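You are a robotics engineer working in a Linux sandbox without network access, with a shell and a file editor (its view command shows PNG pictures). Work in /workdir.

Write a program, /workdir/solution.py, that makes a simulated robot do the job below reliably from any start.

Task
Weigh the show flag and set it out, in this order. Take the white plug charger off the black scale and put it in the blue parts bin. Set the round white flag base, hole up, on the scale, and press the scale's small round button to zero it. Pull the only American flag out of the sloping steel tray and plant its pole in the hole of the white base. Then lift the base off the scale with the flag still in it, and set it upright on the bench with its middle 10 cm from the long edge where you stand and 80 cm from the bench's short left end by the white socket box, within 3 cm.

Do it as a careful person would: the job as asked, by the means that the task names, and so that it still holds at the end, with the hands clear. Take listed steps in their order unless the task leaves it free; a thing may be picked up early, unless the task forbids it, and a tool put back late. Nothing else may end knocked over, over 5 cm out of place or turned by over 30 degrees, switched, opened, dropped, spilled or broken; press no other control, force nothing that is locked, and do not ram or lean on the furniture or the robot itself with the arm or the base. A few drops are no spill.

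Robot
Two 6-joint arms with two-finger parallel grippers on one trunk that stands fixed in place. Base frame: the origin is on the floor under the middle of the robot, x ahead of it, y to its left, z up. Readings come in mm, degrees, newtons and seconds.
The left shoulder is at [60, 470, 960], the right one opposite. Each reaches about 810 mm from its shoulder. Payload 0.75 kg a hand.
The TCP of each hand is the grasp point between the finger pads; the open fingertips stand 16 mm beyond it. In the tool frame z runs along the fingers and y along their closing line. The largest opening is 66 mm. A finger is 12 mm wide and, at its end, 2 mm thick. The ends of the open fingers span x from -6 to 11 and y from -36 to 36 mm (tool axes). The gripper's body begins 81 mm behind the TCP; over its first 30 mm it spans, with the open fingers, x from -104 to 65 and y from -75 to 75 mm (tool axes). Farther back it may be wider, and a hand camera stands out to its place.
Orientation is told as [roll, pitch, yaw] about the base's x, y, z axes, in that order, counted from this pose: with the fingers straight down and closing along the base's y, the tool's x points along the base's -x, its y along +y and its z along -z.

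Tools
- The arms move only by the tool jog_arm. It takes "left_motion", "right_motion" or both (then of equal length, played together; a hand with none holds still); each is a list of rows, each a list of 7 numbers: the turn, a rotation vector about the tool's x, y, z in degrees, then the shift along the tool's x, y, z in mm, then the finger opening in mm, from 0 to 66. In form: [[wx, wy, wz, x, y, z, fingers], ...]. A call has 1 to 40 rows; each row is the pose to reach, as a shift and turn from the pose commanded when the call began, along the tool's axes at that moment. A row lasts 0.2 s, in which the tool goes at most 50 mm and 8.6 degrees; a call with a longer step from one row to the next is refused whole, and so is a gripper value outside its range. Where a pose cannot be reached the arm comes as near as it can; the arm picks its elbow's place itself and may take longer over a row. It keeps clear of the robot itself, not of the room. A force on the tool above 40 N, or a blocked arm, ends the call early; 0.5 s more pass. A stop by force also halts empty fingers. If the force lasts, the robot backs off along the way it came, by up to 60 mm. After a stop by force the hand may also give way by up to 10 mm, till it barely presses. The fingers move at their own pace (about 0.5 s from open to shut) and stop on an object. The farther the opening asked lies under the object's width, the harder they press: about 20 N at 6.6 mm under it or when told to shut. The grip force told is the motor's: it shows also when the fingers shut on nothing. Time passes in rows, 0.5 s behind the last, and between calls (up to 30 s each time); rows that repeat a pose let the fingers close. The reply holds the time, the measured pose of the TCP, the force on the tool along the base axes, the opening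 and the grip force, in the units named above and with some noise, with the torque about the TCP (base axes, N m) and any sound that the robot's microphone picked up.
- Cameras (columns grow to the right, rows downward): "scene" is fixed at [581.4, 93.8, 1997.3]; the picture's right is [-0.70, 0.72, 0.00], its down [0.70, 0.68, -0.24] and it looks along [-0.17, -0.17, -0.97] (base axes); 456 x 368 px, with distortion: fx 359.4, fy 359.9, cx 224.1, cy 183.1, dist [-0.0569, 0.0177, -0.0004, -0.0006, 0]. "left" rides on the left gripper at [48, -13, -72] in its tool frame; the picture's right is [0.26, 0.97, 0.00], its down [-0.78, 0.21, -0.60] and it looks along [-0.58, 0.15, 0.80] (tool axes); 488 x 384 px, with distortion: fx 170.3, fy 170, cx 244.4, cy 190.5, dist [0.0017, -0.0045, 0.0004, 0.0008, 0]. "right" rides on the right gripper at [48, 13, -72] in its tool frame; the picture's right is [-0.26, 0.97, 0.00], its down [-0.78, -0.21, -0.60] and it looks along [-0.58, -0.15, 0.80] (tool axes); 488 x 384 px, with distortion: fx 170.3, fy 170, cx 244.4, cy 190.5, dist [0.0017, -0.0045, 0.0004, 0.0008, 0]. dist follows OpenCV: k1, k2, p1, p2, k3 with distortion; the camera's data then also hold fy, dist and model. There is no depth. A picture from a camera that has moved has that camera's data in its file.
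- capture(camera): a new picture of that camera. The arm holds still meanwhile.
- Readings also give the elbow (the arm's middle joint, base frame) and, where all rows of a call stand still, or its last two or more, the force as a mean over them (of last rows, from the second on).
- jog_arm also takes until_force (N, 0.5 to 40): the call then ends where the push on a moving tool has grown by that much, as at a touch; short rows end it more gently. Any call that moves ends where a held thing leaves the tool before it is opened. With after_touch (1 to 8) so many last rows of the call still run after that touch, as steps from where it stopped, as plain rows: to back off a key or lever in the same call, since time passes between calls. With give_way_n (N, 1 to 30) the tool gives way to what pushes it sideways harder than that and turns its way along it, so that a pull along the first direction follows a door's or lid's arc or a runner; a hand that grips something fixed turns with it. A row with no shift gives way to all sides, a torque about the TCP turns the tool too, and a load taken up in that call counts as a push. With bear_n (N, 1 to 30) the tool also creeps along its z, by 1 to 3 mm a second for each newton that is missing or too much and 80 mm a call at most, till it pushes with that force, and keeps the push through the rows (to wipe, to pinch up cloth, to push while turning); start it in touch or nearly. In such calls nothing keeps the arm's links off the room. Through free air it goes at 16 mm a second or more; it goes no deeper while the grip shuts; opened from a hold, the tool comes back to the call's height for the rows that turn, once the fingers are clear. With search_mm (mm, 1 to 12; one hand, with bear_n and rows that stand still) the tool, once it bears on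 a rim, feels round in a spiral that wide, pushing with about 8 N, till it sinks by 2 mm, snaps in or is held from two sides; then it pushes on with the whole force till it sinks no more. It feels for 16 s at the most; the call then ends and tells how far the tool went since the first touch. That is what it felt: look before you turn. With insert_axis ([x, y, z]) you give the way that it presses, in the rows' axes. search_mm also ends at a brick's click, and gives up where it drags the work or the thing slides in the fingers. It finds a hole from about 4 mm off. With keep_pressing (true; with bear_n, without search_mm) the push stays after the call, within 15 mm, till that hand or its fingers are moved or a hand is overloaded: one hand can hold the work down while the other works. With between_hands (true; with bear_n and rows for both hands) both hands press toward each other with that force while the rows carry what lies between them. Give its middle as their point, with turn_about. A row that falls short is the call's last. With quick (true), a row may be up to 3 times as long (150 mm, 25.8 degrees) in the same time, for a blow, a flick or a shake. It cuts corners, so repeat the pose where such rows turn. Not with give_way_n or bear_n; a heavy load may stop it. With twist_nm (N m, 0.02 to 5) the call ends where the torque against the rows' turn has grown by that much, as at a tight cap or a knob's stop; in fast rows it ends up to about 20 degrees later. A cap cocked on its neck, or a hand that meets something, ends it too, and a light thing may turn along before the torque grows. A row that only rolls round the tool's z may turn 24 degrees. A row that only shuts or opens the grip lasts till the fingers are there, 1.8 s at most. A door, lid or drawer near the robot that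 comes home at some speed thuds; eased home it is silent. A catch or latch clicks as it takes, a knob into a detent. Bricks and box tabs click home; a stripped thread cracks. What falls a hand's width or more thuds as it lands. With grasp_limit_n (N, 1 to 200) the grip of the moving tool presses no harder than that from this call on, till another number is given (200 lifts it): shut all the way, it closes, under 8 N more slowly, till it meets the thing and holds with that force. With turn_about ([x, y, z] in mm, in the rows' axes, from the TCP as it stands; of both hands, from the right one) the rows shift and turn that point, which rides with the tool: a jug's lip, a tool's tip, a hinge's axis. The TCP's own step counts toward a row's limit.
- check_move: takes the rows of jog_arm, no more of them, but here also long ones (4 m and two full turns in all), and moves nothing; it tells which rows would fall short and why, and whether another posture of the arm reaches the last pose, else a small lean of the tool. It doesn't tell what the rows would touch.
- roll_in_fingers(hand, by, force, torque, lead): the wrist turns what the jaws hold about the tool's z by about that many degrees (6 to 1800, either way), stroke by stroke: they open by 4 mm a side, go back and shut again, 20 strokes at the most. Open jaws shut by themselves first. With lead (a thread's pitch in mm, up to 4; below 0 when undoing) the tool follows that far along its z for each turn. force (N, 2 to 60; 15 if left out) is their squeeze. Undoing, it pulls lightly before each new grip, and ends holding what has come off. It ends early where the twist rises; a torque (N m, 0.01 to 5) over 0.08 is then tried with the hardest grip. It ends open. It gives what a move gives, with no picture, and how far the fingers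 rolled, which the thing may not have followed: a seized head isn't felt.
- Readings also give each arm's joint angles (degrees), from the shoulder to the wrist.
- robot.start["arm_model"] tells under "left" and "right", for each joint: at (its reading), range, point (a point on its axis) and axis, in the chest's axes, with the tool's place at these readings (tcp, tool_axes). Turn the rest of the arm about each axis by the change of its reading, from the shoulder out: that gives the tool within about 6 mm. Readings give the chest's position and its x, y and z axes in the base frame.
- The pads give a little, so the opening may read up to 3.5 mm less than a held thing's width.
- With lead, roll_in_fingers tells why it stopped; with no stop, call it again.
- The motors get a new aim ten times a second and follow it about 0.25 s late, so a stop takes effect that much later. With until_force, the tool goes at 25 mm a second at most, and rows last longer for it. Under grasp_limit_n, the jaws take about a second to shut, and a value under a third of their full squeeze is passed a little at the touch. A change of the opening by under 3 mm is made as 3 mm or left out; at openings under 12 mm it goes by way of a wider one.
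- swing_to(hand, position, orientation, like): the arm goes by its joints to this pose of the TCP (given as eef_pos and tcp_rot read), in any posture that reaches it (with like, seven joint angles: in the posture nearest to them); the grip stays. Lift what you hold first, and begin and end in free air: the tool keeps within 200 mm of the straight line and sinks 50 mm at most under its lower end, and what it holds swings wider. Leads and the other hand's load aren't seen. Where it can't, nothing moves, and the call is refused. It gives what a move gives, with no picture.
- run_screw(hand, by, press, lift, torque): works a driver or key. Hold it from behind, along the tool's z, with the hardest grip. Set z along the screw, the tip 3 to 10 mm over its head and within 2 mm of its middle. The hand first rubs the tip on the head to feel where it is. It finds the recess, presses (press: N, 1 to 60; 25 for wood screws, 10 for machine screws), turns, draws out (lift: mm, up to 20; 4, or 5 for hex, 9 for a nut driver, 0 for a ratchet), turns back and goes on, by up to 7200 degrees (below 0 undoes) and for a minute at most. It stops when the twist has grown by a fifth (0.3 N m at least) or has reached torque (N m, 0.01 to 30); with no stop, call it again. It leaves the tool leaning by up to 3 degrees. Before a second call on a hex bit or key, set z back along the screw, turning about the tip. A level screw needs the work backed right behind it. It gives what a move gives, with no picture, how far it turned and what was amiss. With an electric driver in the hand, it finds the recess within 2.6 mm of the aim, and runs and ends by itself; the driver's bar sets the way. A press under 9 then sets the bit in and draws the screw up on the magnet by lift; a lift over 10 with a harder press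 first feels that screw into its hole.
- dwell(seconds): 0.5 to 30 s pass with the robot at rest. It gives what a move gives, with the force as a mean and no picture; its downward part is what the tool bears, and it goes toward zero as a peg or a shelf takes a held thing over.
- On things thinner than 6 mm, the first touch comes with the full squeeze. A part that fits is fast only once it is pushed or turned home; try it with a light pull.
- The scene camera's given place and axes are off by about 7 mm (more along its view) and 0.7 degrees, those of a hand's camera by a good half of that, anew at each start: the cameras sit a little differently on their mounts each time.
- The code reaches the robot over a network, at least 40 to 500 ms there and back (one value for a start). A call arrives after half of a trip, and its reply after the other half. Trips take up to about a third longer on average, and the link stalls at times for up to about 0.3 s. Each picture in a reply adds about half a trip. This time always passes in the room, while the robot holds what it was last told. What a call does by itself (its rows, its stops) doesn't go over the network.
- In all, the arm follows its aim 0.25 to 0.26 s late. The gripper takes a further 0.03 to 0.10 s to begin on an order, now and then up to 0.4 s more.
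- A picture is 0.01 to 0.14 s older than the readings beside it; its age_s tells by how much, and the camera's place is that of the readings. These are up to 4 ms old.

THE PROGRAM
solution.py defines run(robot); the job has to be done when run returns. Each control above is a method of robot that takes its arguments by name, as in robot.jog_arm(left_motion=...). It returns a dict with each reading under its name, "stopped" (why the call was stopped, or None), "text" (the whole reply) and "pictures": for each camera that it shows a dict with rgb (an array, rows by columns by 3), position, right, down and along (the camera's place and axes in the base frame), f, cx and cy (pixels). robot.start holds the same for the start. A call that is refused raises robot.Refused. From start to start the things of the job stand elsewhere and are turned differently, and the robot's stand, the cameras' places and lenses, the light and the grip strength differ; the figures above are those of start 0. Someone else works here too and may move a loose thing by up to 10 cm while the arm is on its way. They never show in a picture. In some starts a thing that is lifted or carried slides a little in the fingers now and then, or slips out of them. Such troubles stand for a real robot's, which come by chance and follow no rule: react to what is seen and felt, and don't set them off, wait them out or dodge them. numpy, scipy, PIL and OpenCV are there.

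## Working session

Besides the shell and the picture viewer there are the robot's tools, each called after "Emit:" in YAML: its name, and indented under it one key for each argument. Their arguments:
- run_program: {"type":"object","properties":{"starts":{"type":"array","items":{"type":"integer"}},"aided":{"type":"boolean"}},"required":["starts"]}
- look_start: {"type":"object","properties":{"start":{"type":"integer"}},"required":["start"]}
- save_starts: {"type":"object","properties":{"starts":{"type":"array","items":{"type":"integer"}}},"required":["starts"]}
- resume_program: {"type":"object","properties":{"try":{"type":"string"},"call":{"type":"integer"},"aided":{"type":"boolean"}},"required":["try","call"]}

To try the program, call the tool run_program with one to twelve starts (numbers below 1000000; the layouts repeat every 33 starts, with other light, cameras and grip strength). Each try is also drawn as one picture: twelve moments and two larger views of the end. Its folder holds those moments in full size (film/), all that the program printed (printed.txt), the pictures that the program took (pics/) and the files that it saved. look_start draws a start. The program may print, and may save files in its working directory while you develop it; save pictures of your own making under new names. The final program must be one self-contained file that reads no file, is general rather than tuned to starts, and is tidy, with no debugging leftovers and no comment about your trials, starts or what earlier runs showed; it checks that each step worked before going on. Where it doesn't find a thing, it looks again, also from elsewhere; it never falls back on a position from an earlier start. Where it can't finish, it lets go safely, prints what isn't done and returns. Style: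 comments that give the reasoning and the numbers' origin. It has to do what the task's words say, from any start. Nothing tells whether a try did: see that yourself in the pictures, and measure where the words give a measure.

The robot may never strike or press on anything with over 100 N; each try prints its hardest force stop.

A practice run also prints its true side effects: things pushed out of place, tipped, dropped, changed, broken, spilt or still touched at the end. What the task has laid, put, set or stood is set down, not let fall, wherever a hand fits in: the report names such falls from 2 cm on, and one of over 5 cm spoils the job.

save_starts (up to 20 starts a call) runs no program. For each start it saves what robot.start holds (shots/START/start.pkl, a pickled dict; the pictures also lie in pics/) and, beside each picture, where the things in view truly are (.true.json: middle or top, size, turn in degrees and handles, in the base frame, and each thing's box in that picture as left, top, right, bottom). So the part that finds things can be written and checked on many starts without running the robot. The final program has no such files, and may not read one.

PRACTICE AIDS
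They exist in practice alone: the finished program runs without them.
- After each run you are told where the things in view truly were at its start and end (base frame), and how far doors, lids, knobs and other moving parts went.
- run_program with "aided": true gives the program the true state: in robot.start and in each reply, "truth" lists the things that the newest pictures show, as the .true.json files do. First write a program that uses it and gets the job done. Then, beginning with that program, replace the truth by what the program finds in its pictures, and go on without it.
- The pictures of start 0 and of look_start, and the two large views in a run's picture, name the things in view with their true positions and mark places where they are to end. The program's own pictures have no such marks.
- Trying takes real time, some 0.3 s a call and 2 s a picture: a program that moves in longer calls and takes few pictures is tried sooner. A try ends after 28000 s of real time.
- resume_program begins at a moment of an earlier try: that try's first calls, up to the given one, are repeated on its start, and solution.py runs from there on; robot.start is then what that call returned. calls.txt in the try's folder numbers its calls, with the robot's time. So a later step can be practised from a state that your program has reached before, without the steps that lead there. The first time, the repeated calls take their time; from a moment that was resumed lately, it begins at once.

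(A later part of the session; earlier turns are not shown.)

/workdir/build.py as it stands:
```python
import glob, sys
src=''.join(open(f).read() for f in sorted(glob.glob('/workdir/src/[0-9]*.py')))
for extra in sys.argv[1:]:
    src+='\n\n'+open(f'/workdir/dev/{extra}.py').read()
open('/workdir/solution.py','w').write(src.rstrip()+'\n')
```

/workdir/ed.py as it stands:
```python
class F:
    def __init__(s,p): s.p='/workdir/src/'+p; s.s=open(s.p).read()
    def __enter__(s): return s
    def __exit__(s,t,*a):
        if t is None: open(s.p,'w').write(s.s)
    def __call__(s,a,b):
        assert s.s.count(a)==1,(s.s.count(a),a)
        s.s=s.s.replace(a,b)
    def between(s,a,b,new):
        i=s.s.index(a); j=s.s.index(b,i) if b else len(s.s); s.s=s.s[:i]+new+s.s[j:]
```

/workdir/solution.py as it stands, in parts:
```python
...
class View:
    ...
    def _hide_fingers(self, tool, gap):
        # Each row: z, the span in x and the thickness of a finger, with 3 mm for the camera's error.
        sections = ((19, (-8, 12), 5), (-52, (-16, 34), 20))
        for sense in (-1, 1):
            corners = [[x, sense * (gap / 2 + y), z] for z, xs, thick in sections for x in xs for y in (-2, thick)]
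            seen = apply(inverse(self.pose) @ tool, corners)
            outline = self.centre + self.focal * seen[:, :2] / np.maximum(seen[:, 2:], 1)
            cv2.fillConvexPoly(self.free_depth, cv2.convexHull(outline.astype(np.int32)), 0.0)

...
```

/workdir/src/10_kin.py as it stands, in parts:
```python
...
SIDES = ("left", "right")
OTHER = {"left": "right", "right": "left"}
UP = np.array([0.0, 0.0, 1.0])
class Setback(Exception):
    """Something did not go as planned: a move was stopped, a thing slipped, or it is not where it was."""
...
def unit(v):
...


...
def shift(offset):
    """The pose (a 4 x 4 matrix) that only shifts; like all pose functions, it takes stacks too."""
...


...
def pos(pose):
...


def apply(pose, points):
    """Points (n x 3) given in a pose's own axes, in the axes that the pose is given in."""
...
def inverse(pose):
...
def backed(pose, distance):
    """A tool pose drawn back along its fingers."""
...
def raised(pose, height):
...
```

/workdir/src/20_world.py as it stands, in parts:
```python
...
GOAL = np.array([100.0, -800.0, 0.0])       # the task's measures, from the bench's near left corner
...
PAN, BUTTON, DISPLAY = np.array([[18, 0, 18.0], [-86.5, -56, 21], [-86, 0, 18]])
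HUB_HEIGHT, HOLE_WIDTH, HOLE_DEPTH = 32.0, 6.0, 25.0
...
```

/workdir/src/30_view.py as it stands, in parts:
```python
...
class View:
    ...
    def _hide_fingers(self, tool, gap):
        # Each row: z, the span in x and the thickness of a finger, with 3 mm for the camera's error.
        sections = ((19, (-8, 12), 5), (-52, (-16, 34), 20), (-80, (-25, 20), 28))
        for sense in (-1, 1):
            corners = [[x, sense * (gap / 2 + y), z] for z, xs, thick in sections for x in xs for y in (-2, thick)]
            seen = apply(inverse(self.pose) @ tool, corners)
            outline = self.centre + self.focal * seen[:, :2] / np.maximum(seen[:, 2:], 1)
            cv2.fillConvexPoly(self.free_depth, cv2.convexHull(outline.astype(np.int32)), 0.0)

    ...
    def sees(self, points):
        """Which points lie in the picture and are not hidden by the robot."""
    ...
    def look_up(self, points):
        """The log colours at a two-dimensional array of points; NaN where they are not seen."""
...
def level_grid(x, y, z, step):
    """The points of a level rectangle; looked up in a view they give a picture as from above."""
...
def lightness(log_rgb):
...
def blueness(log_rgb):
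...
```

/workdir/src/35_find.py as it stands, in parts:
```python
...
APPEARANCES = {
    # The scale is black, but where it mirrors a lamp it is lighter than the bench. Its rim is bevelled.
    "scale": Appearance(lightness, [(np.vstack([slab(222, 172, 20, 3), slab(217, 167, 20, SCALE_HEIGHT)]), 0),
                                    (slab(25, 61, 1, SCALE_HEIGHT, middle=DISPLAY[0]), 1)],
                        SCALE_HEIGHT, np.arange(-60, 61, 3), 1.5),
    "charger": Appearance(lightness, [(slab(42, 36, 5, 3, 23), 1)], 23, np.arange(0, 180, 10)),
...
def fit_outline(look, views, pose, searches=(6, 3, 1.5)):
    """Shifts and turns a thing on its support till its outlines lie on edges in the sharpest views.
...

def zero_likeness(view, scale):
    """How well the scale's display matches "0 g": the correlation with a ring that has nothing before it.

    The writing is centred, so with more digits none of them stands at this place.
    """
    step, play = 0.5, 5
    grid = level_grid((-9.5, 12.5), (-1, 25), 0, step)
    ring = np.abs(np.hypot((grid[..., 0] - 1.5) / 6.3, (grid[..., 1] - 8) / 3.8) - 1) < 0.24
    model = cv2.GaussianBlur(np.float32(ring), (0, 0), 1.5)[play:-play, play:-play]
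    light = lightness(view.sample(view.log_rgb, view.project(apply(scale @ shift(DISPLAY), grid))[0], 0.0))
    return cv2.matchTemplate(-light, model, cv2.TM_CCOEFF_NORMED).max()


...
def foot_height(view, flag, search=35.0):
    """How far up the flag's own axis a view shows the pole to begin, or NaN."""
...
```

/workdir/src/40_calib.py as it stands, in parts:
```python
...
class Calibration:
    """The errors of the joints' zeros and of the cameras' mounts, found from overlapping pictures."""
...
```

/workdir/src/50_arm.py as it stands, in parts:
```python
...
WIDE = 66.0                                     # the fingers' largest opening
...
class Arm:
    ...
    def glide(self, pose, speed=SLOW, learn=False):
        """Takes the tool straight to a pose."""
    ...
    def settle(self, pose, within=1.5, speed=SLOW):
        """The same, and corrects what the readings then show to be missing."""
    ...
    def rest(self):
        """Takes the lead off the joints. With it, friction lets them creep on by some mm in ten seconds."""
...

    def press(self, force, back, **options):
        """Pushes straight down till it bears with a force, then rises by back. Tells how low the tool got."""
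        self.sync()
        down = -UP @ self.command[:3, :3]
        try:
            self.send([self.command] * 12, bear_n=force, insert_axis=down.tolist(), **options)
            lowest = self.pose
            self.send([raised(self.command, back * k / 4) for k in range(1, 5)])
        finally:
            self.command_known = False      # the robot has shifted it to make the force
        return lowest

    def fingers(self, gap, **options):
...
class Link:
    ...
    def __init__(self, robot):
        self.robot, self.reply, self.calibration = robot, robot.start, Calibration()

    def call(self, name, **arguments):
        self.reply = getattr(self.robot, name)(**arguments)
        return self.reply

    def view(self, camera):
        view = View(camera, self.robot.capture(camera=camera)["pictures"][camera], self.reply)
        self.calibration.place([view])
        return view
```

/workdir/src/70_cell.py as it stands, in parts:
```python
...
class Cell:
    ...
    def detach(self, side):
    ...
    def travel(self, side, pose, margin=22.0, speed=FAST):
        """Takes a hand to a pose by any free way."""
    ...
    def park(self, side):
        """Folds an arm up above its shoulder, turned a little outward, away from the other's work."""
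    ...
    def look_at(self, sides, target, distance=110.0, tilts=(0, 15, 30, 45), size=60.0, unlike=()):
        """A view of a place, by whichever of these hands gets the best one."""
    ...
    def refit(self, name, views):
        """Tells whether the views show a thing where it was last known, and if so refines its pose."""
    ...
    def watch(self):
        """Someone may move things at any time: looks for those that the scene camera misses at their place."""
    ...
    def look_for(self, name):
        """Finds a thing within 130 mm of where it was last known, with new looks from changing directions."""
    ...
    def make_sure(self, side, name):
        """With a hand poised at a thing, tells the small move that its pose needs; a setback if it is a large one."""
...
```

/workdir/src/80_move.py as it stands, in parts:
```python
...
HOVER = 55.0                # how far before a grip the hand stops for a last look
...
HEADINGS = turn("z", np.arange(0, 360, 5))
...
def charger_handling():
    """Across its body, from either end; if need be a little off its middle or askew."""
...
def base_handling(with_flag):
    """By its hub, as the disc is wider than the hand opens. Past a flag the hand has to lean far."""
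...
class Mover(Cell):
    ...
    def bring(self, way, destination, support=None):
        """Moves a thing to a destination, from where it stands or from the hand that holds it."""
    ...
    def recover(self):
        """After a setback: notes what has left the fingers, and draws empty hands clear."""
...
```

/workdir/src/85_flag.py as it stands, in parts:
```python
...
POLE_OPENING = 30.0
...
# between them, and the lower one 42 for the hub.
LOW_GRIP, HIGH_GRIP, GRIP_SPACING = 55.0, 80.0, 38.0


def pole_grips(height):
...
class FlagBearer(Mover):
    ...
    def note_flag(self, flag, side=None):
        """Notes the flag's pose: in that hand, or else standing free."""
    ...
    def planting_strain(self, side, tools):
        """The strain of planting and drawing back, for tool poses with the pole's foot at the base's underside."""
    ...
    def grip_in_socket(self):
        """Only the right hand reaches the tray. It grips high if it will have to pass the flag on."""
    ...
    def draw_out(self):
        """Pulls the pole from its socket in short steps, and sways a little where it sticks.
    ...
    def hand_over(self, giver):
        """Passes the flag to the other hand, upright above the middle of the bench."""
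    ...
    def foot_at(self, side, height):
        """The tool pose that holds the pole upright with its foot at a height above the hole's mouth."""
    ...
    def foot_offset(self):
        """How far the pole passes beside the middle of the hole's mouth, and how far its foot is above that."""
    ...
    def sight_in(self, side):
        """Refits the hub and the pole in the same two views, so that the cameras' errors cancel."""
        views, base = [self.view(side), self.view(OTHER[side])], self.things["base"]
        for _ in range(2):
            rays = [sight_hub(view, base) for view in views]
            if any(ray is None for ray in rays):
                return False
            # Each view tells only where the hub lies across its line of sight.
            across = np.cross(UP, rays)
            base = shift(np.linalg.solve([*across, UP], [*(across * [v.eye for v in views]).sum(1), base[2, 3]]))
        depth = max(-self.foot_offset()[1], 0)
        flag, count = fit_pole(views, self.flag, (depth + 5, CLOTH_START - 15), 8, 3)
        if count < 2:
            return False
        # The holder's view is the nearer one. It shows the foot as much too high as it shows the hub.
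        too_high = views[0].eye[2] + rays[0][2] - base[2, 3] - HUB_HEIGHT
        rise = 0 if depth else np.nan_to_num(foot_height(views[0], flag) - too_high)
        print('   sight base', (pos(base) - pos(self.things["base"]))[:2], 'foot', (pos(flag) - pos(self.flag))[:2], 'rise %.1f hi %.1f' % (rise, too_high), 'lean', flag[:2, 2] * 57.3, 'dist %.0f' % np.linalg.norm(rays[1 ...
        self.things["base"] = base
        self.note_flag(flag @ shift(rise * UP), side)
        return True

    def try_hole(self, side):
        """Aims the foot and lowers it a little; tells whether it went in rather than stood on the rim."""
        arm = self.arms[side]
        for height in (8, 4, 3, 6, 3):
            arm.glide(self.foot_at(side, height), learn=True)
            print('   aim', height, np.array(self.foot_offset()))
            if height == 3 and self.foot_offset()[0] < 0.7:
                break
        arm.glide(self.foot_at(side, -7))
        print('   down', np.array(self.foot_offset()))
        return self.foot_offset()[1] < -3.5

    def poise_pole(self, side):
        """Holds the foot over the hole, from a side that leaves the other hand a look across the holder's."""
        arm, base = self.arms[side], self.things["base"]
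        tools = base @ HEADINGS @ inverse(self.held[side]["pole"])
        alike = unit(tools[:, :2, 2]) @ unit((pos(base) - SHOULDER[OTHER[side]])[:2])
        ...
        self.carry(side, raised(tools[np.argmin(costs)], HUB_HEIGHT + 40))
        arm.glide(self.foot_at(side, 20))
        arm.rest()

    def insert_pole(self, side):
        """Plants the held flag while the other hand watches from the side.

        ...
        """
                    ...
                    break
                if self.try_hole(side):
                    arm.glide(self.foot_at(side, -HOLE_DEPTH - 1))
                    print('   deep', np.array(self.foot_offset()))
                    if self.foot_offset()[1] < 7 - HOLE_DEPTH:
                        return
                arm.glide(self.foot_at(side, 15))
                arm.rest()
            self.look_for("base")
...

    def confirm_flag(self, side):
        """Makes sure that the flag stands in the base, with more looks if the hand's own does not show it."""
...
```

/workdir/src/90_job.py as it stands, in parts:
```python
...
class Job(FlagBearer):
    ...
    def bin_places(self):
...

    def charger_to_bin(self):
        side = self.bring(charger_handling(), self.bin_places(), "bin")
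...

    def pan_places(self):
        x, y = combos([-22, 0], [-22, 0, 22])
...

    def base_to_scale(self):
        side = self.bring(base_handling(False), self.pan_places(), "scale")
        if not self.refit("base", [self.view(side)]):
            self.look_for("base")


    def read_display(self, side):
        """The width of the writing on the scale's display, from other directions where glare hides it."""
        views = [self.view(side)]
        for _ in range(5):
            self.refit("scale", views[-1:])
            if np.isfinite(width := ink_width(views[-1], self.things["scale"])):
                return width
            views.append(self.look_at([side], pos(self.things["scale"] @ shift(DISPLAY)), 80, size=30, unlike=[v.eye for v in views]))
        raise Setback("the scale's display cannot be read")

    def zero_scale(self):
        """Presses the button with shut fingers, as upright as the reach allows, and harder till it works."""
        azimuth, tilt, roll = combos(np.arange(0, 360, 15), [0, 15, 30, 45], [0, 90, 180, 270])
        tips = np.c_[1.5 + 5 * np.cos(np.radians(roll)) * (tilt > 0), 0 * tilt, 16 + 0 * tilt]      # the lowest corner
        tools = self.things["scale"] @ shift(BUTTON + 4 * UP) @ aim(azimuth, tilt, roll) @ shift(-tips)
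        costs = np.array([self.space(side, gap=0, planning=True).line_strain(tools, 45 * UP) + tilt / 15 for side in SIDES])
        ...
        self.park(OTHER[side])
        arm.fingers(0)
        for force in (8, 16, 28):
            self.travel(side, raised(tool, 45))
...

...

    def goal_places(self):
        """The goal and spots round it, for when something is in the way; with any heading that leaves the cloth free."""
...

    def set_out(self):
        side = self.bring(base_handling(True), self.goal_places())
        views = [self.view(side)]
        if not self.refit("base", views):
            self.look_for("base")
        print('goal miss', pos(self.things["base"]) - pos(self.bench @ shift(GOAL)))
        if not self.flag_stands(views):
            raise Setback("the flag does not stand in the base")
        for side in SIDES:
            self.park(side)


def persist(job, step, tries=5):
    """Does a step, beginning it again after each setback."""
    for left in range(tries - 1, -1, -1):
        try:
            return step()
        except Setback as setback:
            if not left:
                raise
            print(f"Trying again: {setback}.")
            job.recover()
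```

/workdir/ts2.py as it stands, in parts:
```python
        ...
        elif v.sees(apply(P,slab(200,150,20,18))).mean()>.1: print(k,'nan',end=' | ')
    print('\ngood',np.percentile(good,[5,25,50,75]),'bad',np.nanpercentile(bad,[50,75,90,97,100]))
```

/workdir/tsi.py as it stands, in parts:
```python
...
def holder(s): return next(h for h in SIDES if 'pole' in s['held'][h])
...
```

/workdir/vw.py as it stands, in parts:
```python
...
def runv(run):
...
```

View /workdir/v/a.png

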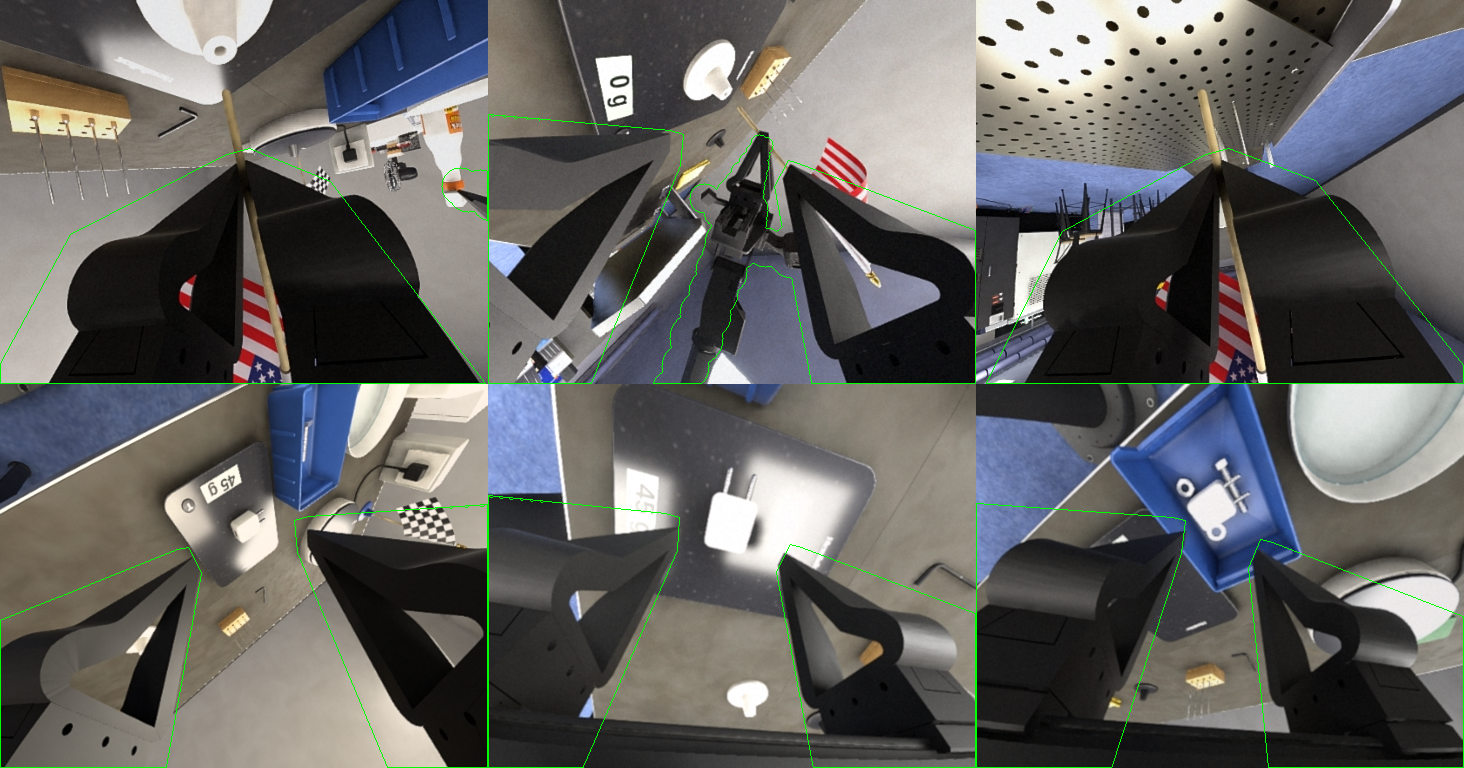

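```bash
cd /workdir && export OMP_NUM_THREADS=1 && python - <<'E'
from ed import F
with F('30_view.py') as r:
    r("sections = ((19, (-8, 12), 5), (-52, (-16, 34), 20), (-80, (-25, 20), 28))","sections = ((19, (-8, 12), 5), (-52, (-16, 34), 20))")
with F('35_find.py') as r:
    r('''def zero_likeness(view, scale):''','''def white_share(view, area):
    """How much of an area (a grid of 1 mm) in the blue bin a white thing covers, leaving thin parts aside."""
    colours = view.look_up(area)
    white = (blueness(colours) < np.nanmedian(blueness(colours)) - 0.25) & (lightness(colours) > np.nanmedian(lightness(colours)))
    return cv2.morphologyEx(np.uint8(white), cv2.MORPH_OPEN, cv2.getStructuringElement(cv2.MORPH_ELLIPSE, (21, 21))).sum()


def zero_likeness(view, scale):''')
    r('''    step, play = 0.5, 5
''','''    display = replace(APPEARANCES["scale"], parts=APPEARANCES["scale"].parts[1:], slack=0.5)
    refined, share = fit_outline(display, [view], scale)
    scale, step, play = refined if share > 0.5 else scale, 0.5, 5
''')
with F('85_flag.py') as r:
    r.between("    def try_hole(self, side):","    def poise_pole",'''    def lower_foot(self, side, depth, step):
        """Lowers the foot in steps, aiming anew at each; tells whether it got that deep into the hole.

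        With short steps the soft arm bears so lightly on the rim that nothing is shifted.
        """
        heights = [self.foot_offset()[1]]
        while heights[-1] > -depth:
            if len(heights) > 2 and heights[-3] - heights[-1] < 1.5:
                return False
            self.arms[side].glide(self.foot_at(side, heights[-1] - step))
            heights.append(self.foot_offset()[1])
            print('  %.1f/%.1f' % self.foot_offset(), end='')
        return True

    def push_home(self, side):
        """Lowers the pole to the hole's bottom, and sees that it is in the hole and has not given way beside it."""
        for step in (5, 8, 12):
            home = self.lower_foot(side, HOLE_DEPTH - 3, step)
            self.arms[side].rest()
            if home:
                break
        return self.sight_in(side) and self.foot_offset()[0] < 2 and self.foot_offset()[1] < -HOLE_DEPTH / 2

''')
    r('''        arm.glide(self.foot_at(side, 20))
        arm.rest()
''','''        self.note_flag(self.flag @ shift(np.nan_to_num(foot_height(self.view(side), self.flag)) * UP), side)
        arm.settle(self.foot_at(side, POISE), 2)
        arm.rest()
''')
    r('''                if self.try_hole(side):
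                    arm.glide(self.foot_at(side, -HOLE_DEPTH - 1))
                    print('   deep', np.array(self.foot_offset()))
                    if self.foot_offset()[1] < 7 - HOLE_DEPTH:
                        return
                arm.glide(self.foot_at(side, 15))
''','''                if self.lower_foot(side, 5, 3.5) and self.push_home(side):
                    return
                arm.glide(self.foot_at(side, POISE))
''')
    r('''LOW_GRIP, HIGH_GRIP, GRIP_SPACING = 55.0, 80.0, 38.0
''','''LOW_GRIP, HIGH_GRIP, GRIP_SPACING = 55.0, 80.0, 38.0
POISE = 13.0        # with the foot this high over the hub, the holder's camera has both in its picture
''')
    r("print('   sight base'","print('\\n   sight base'")
with F('90_job.py') as r:
    r.between("    def charger_to_bin(self):","    def pan_places",'''    def charger_in_bin(self):
        place = self.things["bin"]
        view = self.look_at(SIDES, pos(place), 130, (0, 15))
        self.refit("bin", [view])
        area = white_share(view, apply(place, level_grid((-62, 62), (-42, 42), 25, 1)))
        print('white', area)
        return area > 500

    def charger_to_bin(self):
        self.bring(charger_handling(), self.bin_places(), "bin")
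        if not self.charger_in_bin():
            self.lost.add("charger")
            raise Setback("the charger is not in the bin")
        del self.things["charger"]

''')
    r.between("    def base_to_scale(self):","    def zero_scale",'''    def base_to_scale(self):
        side = self.bring(base_handling(False), self.pan_places(), "scale")
        if not self.refit("base", [self.view(side)]):
            self.look_for("base")
        if np.abs(apply(inverse(self.things["scale"]), [pos(self.things["base"])])[0] - PAN).max() > 45:
            raise Setback("the base does not stand on the scale's pan")

    def shows_zero(self, side):
        """Whether the scale's display reads zero; glare may hide it, so it looks from several directions."""
        views = [self.view(side)]
        while True:
            self.refit("scale", views[-1:])
            print('zero', zero_likeness(views[-1], self.things["scale"]))
            if zero_likeness(views[-1], self.things["scale"]) > 0.7:        # other numbers score under 0.5
                return True
            if len(views) == 4:
                return False
            views.append(self.look_at([side], pos(self.things["scale"] @ shift(DISPLAY)), 80, size=30,
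                                      unlike=[view.eye for view in views[1:]]))

''')
    r.between("        arm.fingers(0)\n        for force","    def goal_places",'''        clicks = self.link.clicks
        for force in (8, 16, 28):
            arm.fingers(0)
            self.travel(side, raised(tool, 45))
            tool = self.make_sure(side, "scale") @ tool
            arm.settle(tool, 1.5)
            arm.press(force, 60)
            arm.fingers(WIDE)
            self.link.call("dwell", seconds=2)      # the display is slow
            if self.shows_zero(side):
                return
        if self.link.clicks == clicks:
            raise Setback("the scale does not go to zero")
        print("The scale's button clicked, but its display could not be read.")

    def plant_flag(self):
        if self.socket is not None:
            if not self.holder("pole"):
                self.grip_in_socket()
            self.draw_out()
        side = self.holder("pole")
        if side:
            tools = self.things["base"] @ HEADINGS @ inverse(self.held[side]["pole"])
            if not np.isfinite(self.planting_strain(side, tools)).any():
                self.hand_over(side)
                side = OTHER[side]
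            self.insert_pole(side)
            arm = self.arms[side]
            arm.fingers(POLE_OPENING)
            self.detach(side)
            arm.glide(backed(arm.pose, HOVER))
        self.link.call("dwell", seconds=4)      # the scale weighs the flag with no hand on it
        self.confirm_flag(OTHER[side or "left"])

''')
    r.between("    def set_out(self):",None,'''    def set_out(self):
        goal = pos(self.bench @ shift(GOAL))
        if self.holder("base") or np.linalg.norm(pos(self.things["base"]) - goal) > 20:
            self.confirm_flag(self.bring(base_handling(True), self.goal_places()))
        print('goal miss', pos(self.things["base"]) - goal)
        if np.linalg.norm(pos(self.things["base"]) - goal) > 20:     # the task allows 30; the rest is for errors
            raise Setback("the base does not stand at its goal")
        for side in SIDES:
            self.park(side)


def persist(job, step, tries=6):
    """Does a step, beginning it again after each setback."""
    for attempt in range(tries):
        try:
            if attempt:
                job.recover()
            if job.things:
                job.watch()
            return step()
        except Setback as setback:
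            if attempt == tries - 1:
                raise
            print(f"Trying again: {setback}.")
''')
with F('50_arm.py') as r:
    r('''        self.robot, self.reply, self.calibration = robot, robot.start, Calibration()

    def call(self, name, **arguments):
        self.reply = getattr(self.robot, name)(**arguments)
''','''        self.robot, self.reply, self.calibration = robot, robot.start, Calibration()
        self.clicks = 0         # how many the microphone has picked up

    def call(self, name, **arguments):
        try:
            self.reply = getattr(self.robot, name)(**arguments)
        except self.robot.Refused as refusal:
            raise Setback(f"{name} was refused: {refusal}") from None
        self.clicks += "click" in str(self.reply.get("heard"))
''')
    r('''then rises by back. Tells how low the tool got."""''','''then rises by back."""''')
    r('''    def press(self, force, back, **options):''','''    def press(self, force, back):''')
    r('''insert_axis=down.tolist(), **options)
            lowest = self.pose
''','''insert_axis=down.tolist())
''')
    r('''make the force
        return lowest
''','''make the force
''')
E
cat > twh.py <<'E'
from vw import *
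for run in ('019_start2','019_start9','019_start0','019_start3'):
    L,V,st,c=runv(run); P=st['charger_to_bin']['things']['bin']; n=[i for i in st if isinstance(i,int) and st[i] is st['charger_to_bin']][0]
    g=apply(P,level_grid((-62,62),(-42,42),25,1))
    print(run,n,[(k,int(white_share(v,g))) for k,v in V.items() if v.camera!='scene' and v.sees(g).mean()>.8 and np.linalg.norm(v.eye-pos(P))<400 and unit(v.eye-pos(P))[2]>.75])
E
python twh.py; python tdisp.py | cut -c1-330
```

```text
019_start2 78 [(31, 0), (43, 0), (49, 0), (72, 1827), (78, 1875)]
019_start9 82 [(16, 0), (18, 0), (21, 0), (34, 0), (36, 0), (42, 0), (44, 571), (82, 2032), (314, 1826)]
019_start0 145 [(35, 0), (37, 0), (49, 0), (95, 546), (101, 0), (104, 0), (110, 0), (145, 1776)]
019_start3 82 [(34, 0), (36, 1076), (38, 0), (41, 0), (51, 0), (82, 2092), (124, 1473)]
019_start2 [61, 78, 102, 213, 266, 296] 
 before 14:0.08 16:0.35 33:0.45 35:0.38 41:0.37 52:0.35 64:0.38 93:0.93 102:0.18 107:0.05 111:0.26 113:0.19 
 after 123:0.11 126:0.91 128:0.95 130:0.93 132:0.95 134:0.93 139:0.93 143:0.94 145:0.95 154:0.91 157:0.94 159:0.95 161:0.93 163:0.96 165:0.93 170:0.93 174:0.93 182:0.66 185:0.94 187:0.92 189:0.95 191:0.96 193:0.95 198:0.92 202:0.94 204:0.95 213:0.92 273:0.69
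019_start9 [61, 82, 104, 206] 
 before 13:0.34 16:0.26 73:0.12 96:0.90 98:0.94 107:0.17 
 after 116:0.92 119:0.85 121:0.90 123:0.92 125:0.91 127:0.93 132:0.93 136:0.92 142:0.93 145:0.86 147:0.91 149:0.93 151:0.93 153:0.93 158:0.93 162:0.92 170:0.93 173:0.86 175:0.91 177:0.94 179:0.92 181:0.93 186:0.93 190:0.92 200:0.86 202:0.90 204:0.93 206:0.93 230:-0.19 237:-0.18 244:-0.18 251:-0.18 272:-0.18 281:-0.21 290:-0.21 2
019_start0 [125, 145, 197, 209] 
 before 46:0.38 84:0.43 106:0.35 108:-0.14 128:0.38 138:0.87 145:0.93 162:0.93 164:0.94 187:0.93 190:0.94 200:0.16 
 after 206:0.92 209:0.82
019_start3 [64, 82, 131, 139] 
 before 10:0.38 12:0.39 76:0.88 120:0.66 122:0.94 124:0.94 131:-0.26 134:-0.04 
 after 139:0.87 174:0.89 180:0.89 189:0.94 192:0.89 193:-0.18 201:0.94 204:0.90 213:0.94 219:0.89 227:0.95 230:0.88 231:0.94 239:0.94 247:0.90 251:0.90 259:0.94 262:0.90 263:-0.22 271:0.94 274:0.89 283:0.94 286:0.90 298:0.67
```

```bash
cd /workdir && export OMP_NUM_THREADS=1 && python - <<'E'
from ed import F
with F('35_find.py') as r:
    r.between("def white_share","def zero_likeness",'''def white_area(view, grid):
    """How many cells of a 1 mm grid in the blue bin show a white thing, leaving aside parts under 21 mm wide."""
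    colours = view.look_up(grid)
    blue, light = blueness(colours), lightness(colours)
    white = (blue < np.nanmedian(blue) - 0.25) & (light > np.nanmedian(light))
    return cv2.morphologyEx(np.uint8(white), cv2.MORPH_OPEN, cv2.getStructuringElement(cv2.MORPH_ELLIPSE, (21, 21))).sum()


''')
with F('90_job.py') as r:
    r("area = white_share(","area = white_area(")
    r("return area > 500","return area > 700       # its narrow side is 42 x 24 mm")
with F('70_cell.py') as r:
    r('''        self.lost.add(name)
        views = []''','''        self.lost.add(name)
        print('   look_for', name)
        views = []''')
E
sed -i 's/white_share/white_area/' twh.py; python build.py state t4 log; python -c "import ast;ast.parse(open('solution.py').read())"; python -m pyflakes solution.py 2>&1 | head
```

```text
python3.13: No module named pyflakes
```

Emit:
run_program:
  starts: [0,3,9,13]
  aided: true

```text
start 0: the program ran to its end; ended at 448 s after 215 calls; force stops 19, the hardest at 40 N; side effects: flag is still touched; picture: runs/023_start0/film.png
truly, at the start (base frame, mm): plug charger middle [569.0, 220.0, 820.0], turned 90.0 degrees; parts bin middle [487.0, 383.0, 822.0], turned -86.0 degrees; flag desk stand middle [533.0, 37.0, 806.0], turned 59.0 degrees; kitchen scale pan top [597.0, 200.0, 808.0], turned -90.0 degrees; kitchen scale tare button middle [493.0, 145.0, 809.0], slid to -0.0 (shut 0.0, open 2.0); small american flag middle [539.0, -280.0, 1082.0], turned -57.0 degrees; white stand's hole top [533.0, 37.0, 797.0], turned 59.0 degrees; demo bench top [710.0, 160.0, 790.0], turned 90.0 degrees; flag cloth middle [500.0, -328.0, 1110.0], its own corners [[541.0, -286.0, 1093.0], [463.0, -361.0, 1035.0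], [428.0, -297.0, 1094.0], [540.0, -310.0, 1191.0]], 41% lying open; locating pin middle [524.0, -418.0, 951.0], turned 90.0 degrees; locating pin middle [524.0, -434.0, 947.0], turned 90.0 degrees; locating pin middle [524.0, -450.0, 943.0], turned 90.0 degrees; locating pin middle [524.0, -466.0, 939.0], turned 90.0 degrees; locating pin middle [524.0, -482.0, 934.0], turned 90.0 degrees; locating pin middle [557.0, -354.0, 968.0], turned 90.0 degrees
truly, at the end (base frame, mm): plug charger middle [491.0, 391.0, 816.0], turned 94.0 degrees; parts bin middle [487.0, 383.0, 822.0], turned -86.0 degrees; flag desk stand middle [597.0, 199.0, 824.0], turned 27.0 degrees; kitchen scale pan top [597.0, 200.0, 808.0], turned -90.0 degrees; kitchen scale tare button middle [493.0, 145.0, 809.0], slid to -0.0 (shut 0.0, open 2.0); small american flag middle [543.0, -281.0, 1084.0], turned -55.0 degrees; white stand's hole top [597.0, 199.0, 815.0], turned 27.0 degrees; demo bench top [710.0, 160.0, 790.0], turned 90.0 degrees; flag cloth middle [507.0, -330.0, 1114.0], its own corners [[546.0, -287.0, 1095.0], [470.0, -365.0, 1039.0], [434.0, -302.0, 1099.0], [548.0, -311.0, 1194.0]], 40% lying open; locating pin middle [557.0, -354.0, 968.0], turned 90.0 degrees; locating pin middle [524.0, -418.0, 951.0], turned 90.0 degrees; folded cleaning cloth middle [750.0, -270.0, 800.0], turned 90.0 degrees; flag desk stand middle [770.0, -50.0, 806.0], turned 90.0 degrees; degreaser spray middle [410.0, 750.0, 925.0], turned -70.0 degrees; sponge bowl middle [410.0, 575.0, 815.0], turned 90.0 degrees
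truly, parts that move: kitchen scale tare button slides from 0 (shut) to 2 (open) mm: -0 at the start, -0 to 2 on the way, -0 at the end; degreaser spray trigger turns from 0 (shut) to 20 (open) degrees: -0 at the start, -0 to -0 on the way, -0 at the end; turntable plate turns from 0 (shut) to 360 (open) degrees: 0.3 at the start, 0.3 to 0.3 on the way, 0.3 at the end
and): the force on the tool passed its limit at 40 N (the readings are from after th
Trying again: right arm: stopped in row 14 (right hand): the force on the tool passed its limit at 40 N (the readings are from after the stop); the commanded pose is now the measured one.
   [193] STOP stopped in row 3 (right hand): the force on the tool passed its limit at 40 N (the readings are from after the
   [195] STOP stopped in row 8 (right hand): the force on the tool passed its limit at 40 N (the readings are from after the
   [197] STOP stopped in row 13 (right hand): the force on the tool passed its limit at 40 N (the readings are from after th
Trying again: right arm: stopped in row 13 (right hand): the force on the tool passed its limit at 40 N (the readings are from after the stop); the commanded pose is now the measured one.
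   [202] STOP stopped in row 4 (right hand): the force on the tool passed its limit at 40 N (the readings are from after the
   [204] STOP stopped in row 11 (right hand): the force on the tool passed its limit at 40 N (the readings are from after th
   [206] STOP stopped in row 10 (right hand): the force on the tool passed its limit at 40 N (the readings are from after th
Trying again: right arm: stopped in row 10 (right hand): the force on the tool passed its limit at 40 N (the readings are from after the stop); the commanded pose is now the measured one.
   [211] STOP stopped in row 5 (right hand): the force on the tool passed its limit at 40 N (the readings are from after the
   [213] STOP stopped in row 7 (right hand): the force on the tool passed its limit at 40 N (the readings are from after the
   [215] STOP stopped in row 13 (right hand): the force on the tool passed its limit at 40 N (the readings are from after th

  File "solution.py", line 1135, in glide
    self.follow(leg, speed, learn)
    ~~~~~~~~~~~^^^^^^^^^^^^^^^^^^^
  File "solution.py", line 1095, in follow
    return self._play(leg, speed / slowing, learn)
           ~~~~~~~~~~^^^^^^^^^^^^^^^^^^^^^^^^^^^^^
  File "solution.py", line 1124, in _play
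    self.send(tool_at(self.side, np.array(commands)))
    ~~~~~~~~~^^^^^^^^^^^^^^^^^^^^^^^^^^^^^^^^^^^^^^^^
  File "solution.py", line 1085, in send
    raise Setback(f"{self.side} arm: {reply['stopped']}")
<run_path>.Setback: right arm: stopped in row 13 (right hand): the force on the tool passed its limit at 40 N (the readings are from after the stop); the commanded pose is now the measured one

calls 215 pics 53 cpu 15

start 3: the program ran to its end; ended at 472 s after 216 calls; force stops 0; side effects: none; picture: runs/023_start3/film.png
truly, at the start (base frame, mm): plug charger middle [480.0, 198.0, 820.0], turned 90.0 degrees; parts bin middle [419.0, 328.0, 822.0], turned -92.0 degrees; flag desk stand middle [586.0, -91.0, 806.0], turned 7.0 degrees; kitchen scale pan top [508.0, 178.0, 808.0], turned -90.0 degrees; kitchen scale tare button middle [404.0, 123.0, 809.0], slid to -0.0 (shut 0.0, open 2.0); small american flag middle [539.0, -380.0, 1082.0], turned -57.0 degrees; white stand's hole top [586.0, -91.0, 797.0], turned 7.0 degrees; demo bench top [710.0, 60.0, 790.0], turned 90.0 degrees; flag cloth middle [500.0, -428.0, 1110.0], its own corners [[541.0, -386.0, 1093.0], [463.0, -461.0, 1035.0], [428.0, -397.0, 1094.0], [540.0, -410.0, 1191.0]], 41% lying open; locating pin middle [524.0, -518.0, 951.0], turned 90.0 degrees; locating pin middle [524.0, -534.0, 947.0], turned 90.0 degrees; locating pin middle [524.0, -550.0, 943.0], turned 90.0 degrees; locating pin middle [524.0, -566.0, 939.0], turned 90.0 degrees; degreaser spray middle [410.0, 650.0, 925.0], turned -70.0 degrees; locating pin middle [524.0, -582.0, 934.0], turned 90.0 degrees; sponge bowl middle [410.0, 475.0, 815.0], turned 90.0 degrees
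truly, at the end (base frame, mm): plug charger middle [418.0, 332.0, 815.0], turned 97.0 degrees; parts bin middle [419.0, 328.0, 822.0], turned -91.0 degrees; flag desk stand middle [510.0, 176.0, 824.0], turned 26.0 degrees; kitchen scale pan top [508.0, 178.0, 808.0], turned -90.0 degrees; kitchen scale tare button middle [404.0, 123.0, 809.0], slid to -0.0 (shut 0.0, open 2.0); small american flag middle [498.0, -824.0, 845.0], turned 2.0 degrees; white stand's hole top [510.0, 176.0, 815.0], turned 26.0 degrees; demo bench top [710.0, 60.0, 790.0], turned 90.0 degrees; locating pin middle [557.0, -454.0, 968.0], turned 90.0 degrees; locating pin middle [525.0, -518.0, 951.0], turned 90.0 degrees; locating pin middle [524.0, -534.0, 947.0], turned 90.0 degrees; folded cleaning cloth middle [750.0, -370.0, 800.0], turned 90.0 degrees; degreaser spray middle [410.0, 650.0, 925.0], turned -70.0 degrees; flag desk stand middle [770.0, -150.0, 806.0], turned 90.0 degrees; sponge bowl middle [410.0, 475.0, 815.0], turned 90.0 degrees
truly, parts that move: kitchen scale tare button slides from 0 (shut) to 2 (open) mm: -0 at the start, -0 to 2 on the way, -0 at the end; degreaser spray trigger turns from 0 (shut) to 20 (open) degrees: -0 at the start, -0 to -0 on the way, -0 at the end; turntable plate turns from 0 (shut) to 360 (open) degrees: 0.3 at the start, 0.3 to 0.3 on the way, 0.3 at the end
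== [65] survey
white 2177
== [86] charger_to_bin
== [128] base_to_scale
   [135] heard: click
zero 0.92279154
== [140] zero_scale
   pull 0.1 0
   pull 6.4 0
   pull 13.9 0
   pull 20.7 0
   pull 25.8 0
Trying again: the fingers have slid up the pole.
Trying again: the flag's pole is not to be seen.
Trying again: the flag's pole is not to be seen.
Trying again: the flag's pole is not to be seen.
Trying again: the flag's pole is not to be seen.
p)
         ~~~~^^^
  File "solution.py", line 2024, in run
    persist(job, step); _mark(job, step.__name__)
    ~~~~~~~^^^^^^^^^^^
  File "solution.py", line 1997, in persist
    return step()
  File "solution.py", line 1953, in plant_flag
    self.grip_in_socket()
    ~~~~~~~~~~~~~~~~~~~^^
  File "solution.py", line 1666, in grip_in_socket
    self.socket = self.grip_pole("right", tool, sideways, (SOCKET_DEPTH + 6, CLOTH_START - 15), 15)
                  ~~~~~~~~~~~~~~^^^^^^^^^^^^^^^^^^^^^^^^^^^^^^^^^^^^^^^^^^^^^^^^^^^^^^^^^^^^^^^^^^^
  File "solution.py", line 1650, in grip_pole
    raise Setback("the flag's pole is not to be seen")
<run_path>.Setback: the flag's pole is not to be seen

calls 216 pics 61 cpu 22

start 9: the program ran to its end; ended at 785 s after 348 calls; force stops 0; side effects: flag is still touched; picture: runs/023_start9/film.png
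truly, at the start (base frame, mm): plug charger middle [572.0, -180.0, 820.0], turned 90.0 degrees; parts bin middle [494.0, -21.0, 822.0], turned -59.0 degrees; flag desk stand middle [606.0, -423.0, 806.0], turned -68.0 degrees; kitchen scale pan top [600.0, -200.0, 808.0], turned -90.0 degrees; kitchen scale tare button middle [496.0, -255.0, 809.0], slid to -0.0 (shut 0.0, open 2.0); small american flag middle [539.0, -680.0, 1082.0], turned -57.0 degrees; white stand's hole top [606.0, -423.0, 797.0], turned -68.0 degrees; demo bench top [710.0, -240.0, 790.0], turned 90.0 degrees; degreaser spray middle [410.0, 350.0, 925.0], turned -70.0 degrees; lid middle [400.0, 670.0, 818.0], turned 100.0 degrees; display turntable plug middle [605.0, 379.0, 880.0], turned 0.0 degrees
truly, at the end (base frame, mm): plug charger middle [495.0, -17.0, 815.0], turned 117.0 degrees; parts bin middle [496.0, -22.0, 822.0], turned -59.0 degrees; flag desk stand middle [592.0, -203.0, 824.0], turned -47.0 degrees; kitchen scale pan top [599.0, -200.0, 808.0], turned -90.0 degrees; kitchen scale tare button middle [495.0, -255.0, 809.0], slid to -0.0 (shut 0.0, open 2.0); small american flag middle [601.0, -204.0, 987.0], turned 90.0 degrees; white stand's hole top [592.0, -203.0, 815.0], turned -47.0 degrees; demo bench top [710.0, -240.0, 790.0], turned 90.0 degrees; kitchen scale middle [581.0, -200.0, 799.0], turned -90.0 degrees; flag cloth middle [649.0, -199.0, 1020.0], its own corners [[601.0, -200.0, 999.0], [701.0, -190.0, 948.0], [672.0, -268.0, 991.0], [605.0, -197.0, 1101.0]], 48% lying open; locating pin middle [752.0, -203.0, 845.0], turned 90.0 degrees; locating pin middle [752.0, -221.0, 845.0], turned 90.0 degrees; locating pin middle [752.0, -239.0, 845.0],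 turned 90.0 degrees; locating pin middle [752.0, -257.0, 845.0], turned 90.0 degrees; pin block middle [770.0, -230.0, 803.0], turned 90.0 degrees; hex key middle [780.0, -120.0, 792.0], turned 170.0 degrees
truly, parts that move: kitchen scale tare button slides from 0 (shut) to 2 (open) mm: -0 at the start, -0 to 2 on the way, -0 at the end; turntable plate turns from 0 (shut) to 360 (open) degrees: 0.4 at the start, 0.4 to 0.4 on the way, 0.4 at the end; degreaser spray trigger turns from 0 (shut) to 20 (open) degrees: -0 at the start, -0 to -0 on the way, -0 at the end
== [61] survey
white 2129
== [85] charger_to_bin
== [106] base_to_scale
   [116] heard: click
zero 0.07049655
zero 0.93814886
== [123] zero_scale
   pull 0.6 0
   pull 7.5 0
   pull 15.2 0
   pull 23.5 0
   foot 11.100328978586473
   look_for base
   look_for base
   look_for base
Trying again: the pole does not go into the hole.

   sight base [-9.33  0.21] foot [-0.72 -0.08] rise -4.3 hi 4.8 lean [-2.27  2.97] dist 223 cross 94
  2.3/-0.3  1.9/-0.6  1.3/-0.7
   sight base [-1.89 -1.31] foot [-1.86 -1.73] rise 0.7 hi 4.7 lean [2.05 2.18] dist 223 cross 94
  4.6/2.3  2.6/-0.2  3.4/-0.2  1.5/0.1   look_for base
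   look_for base
   look_for base
Trying again: the pole does not go into the hole.

   sight base [-4.06  5.06] foot [-0.28 -0.1 ] rise -5.2 hi 5.1 lean [0.11 0.24] dist 225 cross 85
  1.0/2.7  1.0/-0.6  2.1/-0.8  2.6/-0.9   look_for base
   look_for base
   look_for base
Trying again: the pole does not go into the hole.
   look_for base
   look_for base
   look_for base
Trying again: the pole does not go into the hole.
   look_for base
   look_for base
   look_for base
Trying again: the pole does not go into the hole.
   look_for base
   look_for base
   look_for base
Traceback (most recent call last):
  File "solution.py", line 2049, in run
    try: _run(p)
         ~~~~^^^
  File "solution.py", line 2024, in run
    persist(job, step); _mark(job, step.__name__)
    ~~~~~~~^^^^^^^^^^^
  File "solution.py", line 1997, in persist
    return step()
  File "solution.py", line 1961, in plant_flag
    self.insert_pole(side)
    ~~~~~~~~~~~~~~~~^^^^^^
  File "solution.py", line 1813, in insert_pole
    raise Setback("the pole does not go into the hole")
<run_path>.Setback: the pole does not go into the hole

calls 348 pics 116 cpu 20

start 13: the program ran to its end; ended at 826 s after 491 calls; force stops 0; side effects: flag is still touched; picture: runs/023_start13/film.png
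truly, at the start (base frame, mm): plug charger middle [430.0, -161.0, 820.0], turned 90.0 degrees; parts bin middle [380.0, -31.0, 822.0], turned -90.0 degrees; flag desk stand middle [570.0, -356.0, 806.0], turned 73.0 degrees; kitchen scale pan top [458.0, -181.0, 808.0], turned -90.0 degrees; kitchen scale tare button middle [354.0, -236.0, 809.0], slid to -0.0 (shut 0.0, open 2.0); small american flag middle [490.0, -730.0, 1082.0], turned -57.0 degrees; white stand's hole top [570.0, -356.0, 797.0], turned 73.0 degrees; demo bench top [660.0, -290.0, 790.0], turned 90.0 degrees; degreaser spray trigger middle [347.0, 335.0, 1015.0], turned to -0.0 degrees (shut 0.0, open 20.0); degreaser spray middle [360.0, 300.0, 925.0], turned -70.0 degrees; flag cloth middle [450.0, -777.0, 1110.0], its own corners [[492.0, -736.0, 1093.0], [414.0, -811.0, 1035.0], [378.0, -747.0, 1094.0], [490.0, -760.0, 1191.0]], 41% lying open; lid middle [350.0, 620.0, 818.0], turned 100.0 degrees; flag cloth middle [674.0, 309.0, 968.0], its own corners [[715.0, 323.0, 949.0], [640.0, 285.0, 889.0], [633.0, 373.0, 940.0], [711.0, 321.0, 1050.0]], 37% lying open
truly, at the end (base frame, mm): plug charger middle [380.0, -22.0, 817.0], turned 91.0 degrees; parts bin middle [380.0, -31.0, 822.0], turned -90.0 degrees; flag desk stand middle [456.0, -177.0, 824.0], turned 51.0 degrees; kitchen scale pan top [458.0, -181.0, 808.0], turned -90.0 degrees; kitchen scale tare button middle [354.0, -236.0, 809.0], slid to -0.0 (shut 0.0, open 2.0); small american flag middle [462.0, -172.0, 979.0], turned 54.0 degrees; white stand's hole top [456.0, -177.0, 815.0], turned 51.0 degrees; demo bench top [660.0, -290.0, 790.0], turned 90.0 degrees; kitchen scale middle [440.0, -181.0, 799.0], turned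 -90.0 degrees; flag cloth middle [507.0, -195.0, 1012.0], its own corners [[465.0, -168.0, 991.0], [554.0, -219.0, 940.0], [489.0, -267.0, 987.0], [473.0, -165.0, 1092.0]], 47% lying open; washer middle [405.0, -53.0, 795.0], turned 0.0 degrees; bolt middle [380.0, -16.0, 803.0], turned 0.0 degrees; nut middle [360.0, -53.0, 798.0], turned 0.0 degrees; sponge bowl middle [360.0, 125.0, 815.0], turned 90.0 degrees; locating pin middle [702.0, -253.0, 845.0], turned 90.0 degrees; locating pin middle [702.0, -271.0, 845.0], turned 90.0 degrees
truly, parts that move: kitchen scale tare button slides from 0 (shut) to 2 (open) mm: -0 at the start, -0 to 2 on the way, -0 at the end; degreaser spray trigger turns from 0 (shut) to 20 (open) degrees: -0 at the start, -0 to -0 on the way, -0 at the end; turntable plate turns from 0 (shut) to 360 (open) degrees: 0.3 at the start, 0.3 to 0.3 on the way, 0.3 at the end
1/-0.6  1.3/-0.7
   sight base [1.45 1.48] foot [-0.48  0.32] rise 0.7 hi -2.7 lean [ 0.53 -1.03] dist 235 cross 74
  1.8/4.9  1.0/2.0  1.5/-0.1  2.3/-0.2  2.5/-0.2   look_for base

   sight base [-1.01 -1.34] foot [-2.17  0.03] rise 0.5 hi -2.5 lean [1.1  0.52] dist 285 cross 59
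  1.2/6.0  1.2/3.7  0.9/0.7  0.8/-3.6  0.7/-7.7  0.9/-13.1  1.0/-18.5  0.8/-23.2   look_for base

   sight base [-0.22 -1.15] foot [ 0.23 -0.59] rise 0.1 hi -3.1 lean [0.41 0.98] dist 290 cross 40
  0.9/4.2  1.4/0.6  0.6/-2.5  0.3/-6.1  0.4/-10.4  0.6/-15.4  1.2/-20.7  0.4/-23.5   look_for base
   look_for base
Trying again: the pole does not go into the hole.
   look_for base

   sight base [ 0.03 -1.2 ] foot [2.13 0.24] rise 1.6 hi -3.0 lean [ 0.66 -0.82] dist 290 cross 55
  0.9/10.4  0.3/6.5  0.8/1.8  1.4/-0.8  2.3/-0.9  2.0/-0.6   look_for base
   look_for base
Trying again: the pole does not go into the hole.

   sight base [-0.53 -0.71] foot [-0.58 -0.3 ] rise 2.2 hi -2.6 lean [0.13 0.14] dist 236 cross 72
  0.4/10.8  1.0/5.9  2.0/3.8  0.5/-0.5  0.4/-1.2  1.0/-1.1
   sight base [1.23 0.03] foot [-0.5  -0.11] rise 0.3 hi -2.8 lean [1.28 0.11] dist 236 cross 74
  0.8/5.9  0.4/1.7  0.2/-2.1  0.8/-6.3  0.5/-10.5  0.3/-16.2  0.4/-21.0  0.1/-24.9
   sight base [-2.67 -1.86] foot [ 0.05 -0.05] rise -0.3 hi -2.7 lean [0.26 0.21] dist 237 cross 72
  0.6/4.9  0.4/1.7  0.6/-1.9  0.8/-6.3  1.0/-11.7  0.7/-16.6  0.3/-21.4  0.6/-25.3
   sight base [-2.46 -1.04] foot [-0.    0.03] rise -0.0 hi -3.0 lean [ 0.51 -1.31] dist 238 cross 73
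  0.8/5.5  1.2/1.9  1.5/-1.3  2.0/-1.2  1.9/-1.3   look_for base
   look_for base
   look_for base
Trying again: the pole does not go into the hole.
   look_for base
   look_for base
   look_for base
Trying again: the pole does not go into the hole.
   look_for base
   look_for base
   look_for base
Trying again: the pole does not go into the hole.
   look_for base
   look_for base
   look_for base
Traceback (most recent call last):
  File "solution.py", line 2049, in run
    try: _run(p)
         ~~~~^^^
  File "solution.py", line 2024, in run
    persist(job, step); _mark(job, step.__name__)
    ~~~~~~~^^^^^^^^^^^
  File "solution.py", line 1997, in persist
    return step()
  File "solution.py", line 1961, in plant_flag
    self.insert_pole(side)
    ~~~~~~~~~~~~~~~~^^^^^^
  File "solution.py", line 1813, in insert_pole
    raise Setback("the pole does not go into the hole")
<run_path>.Setback: the pole does not go into the hole

calls 490 pics 152 cpu 26
```

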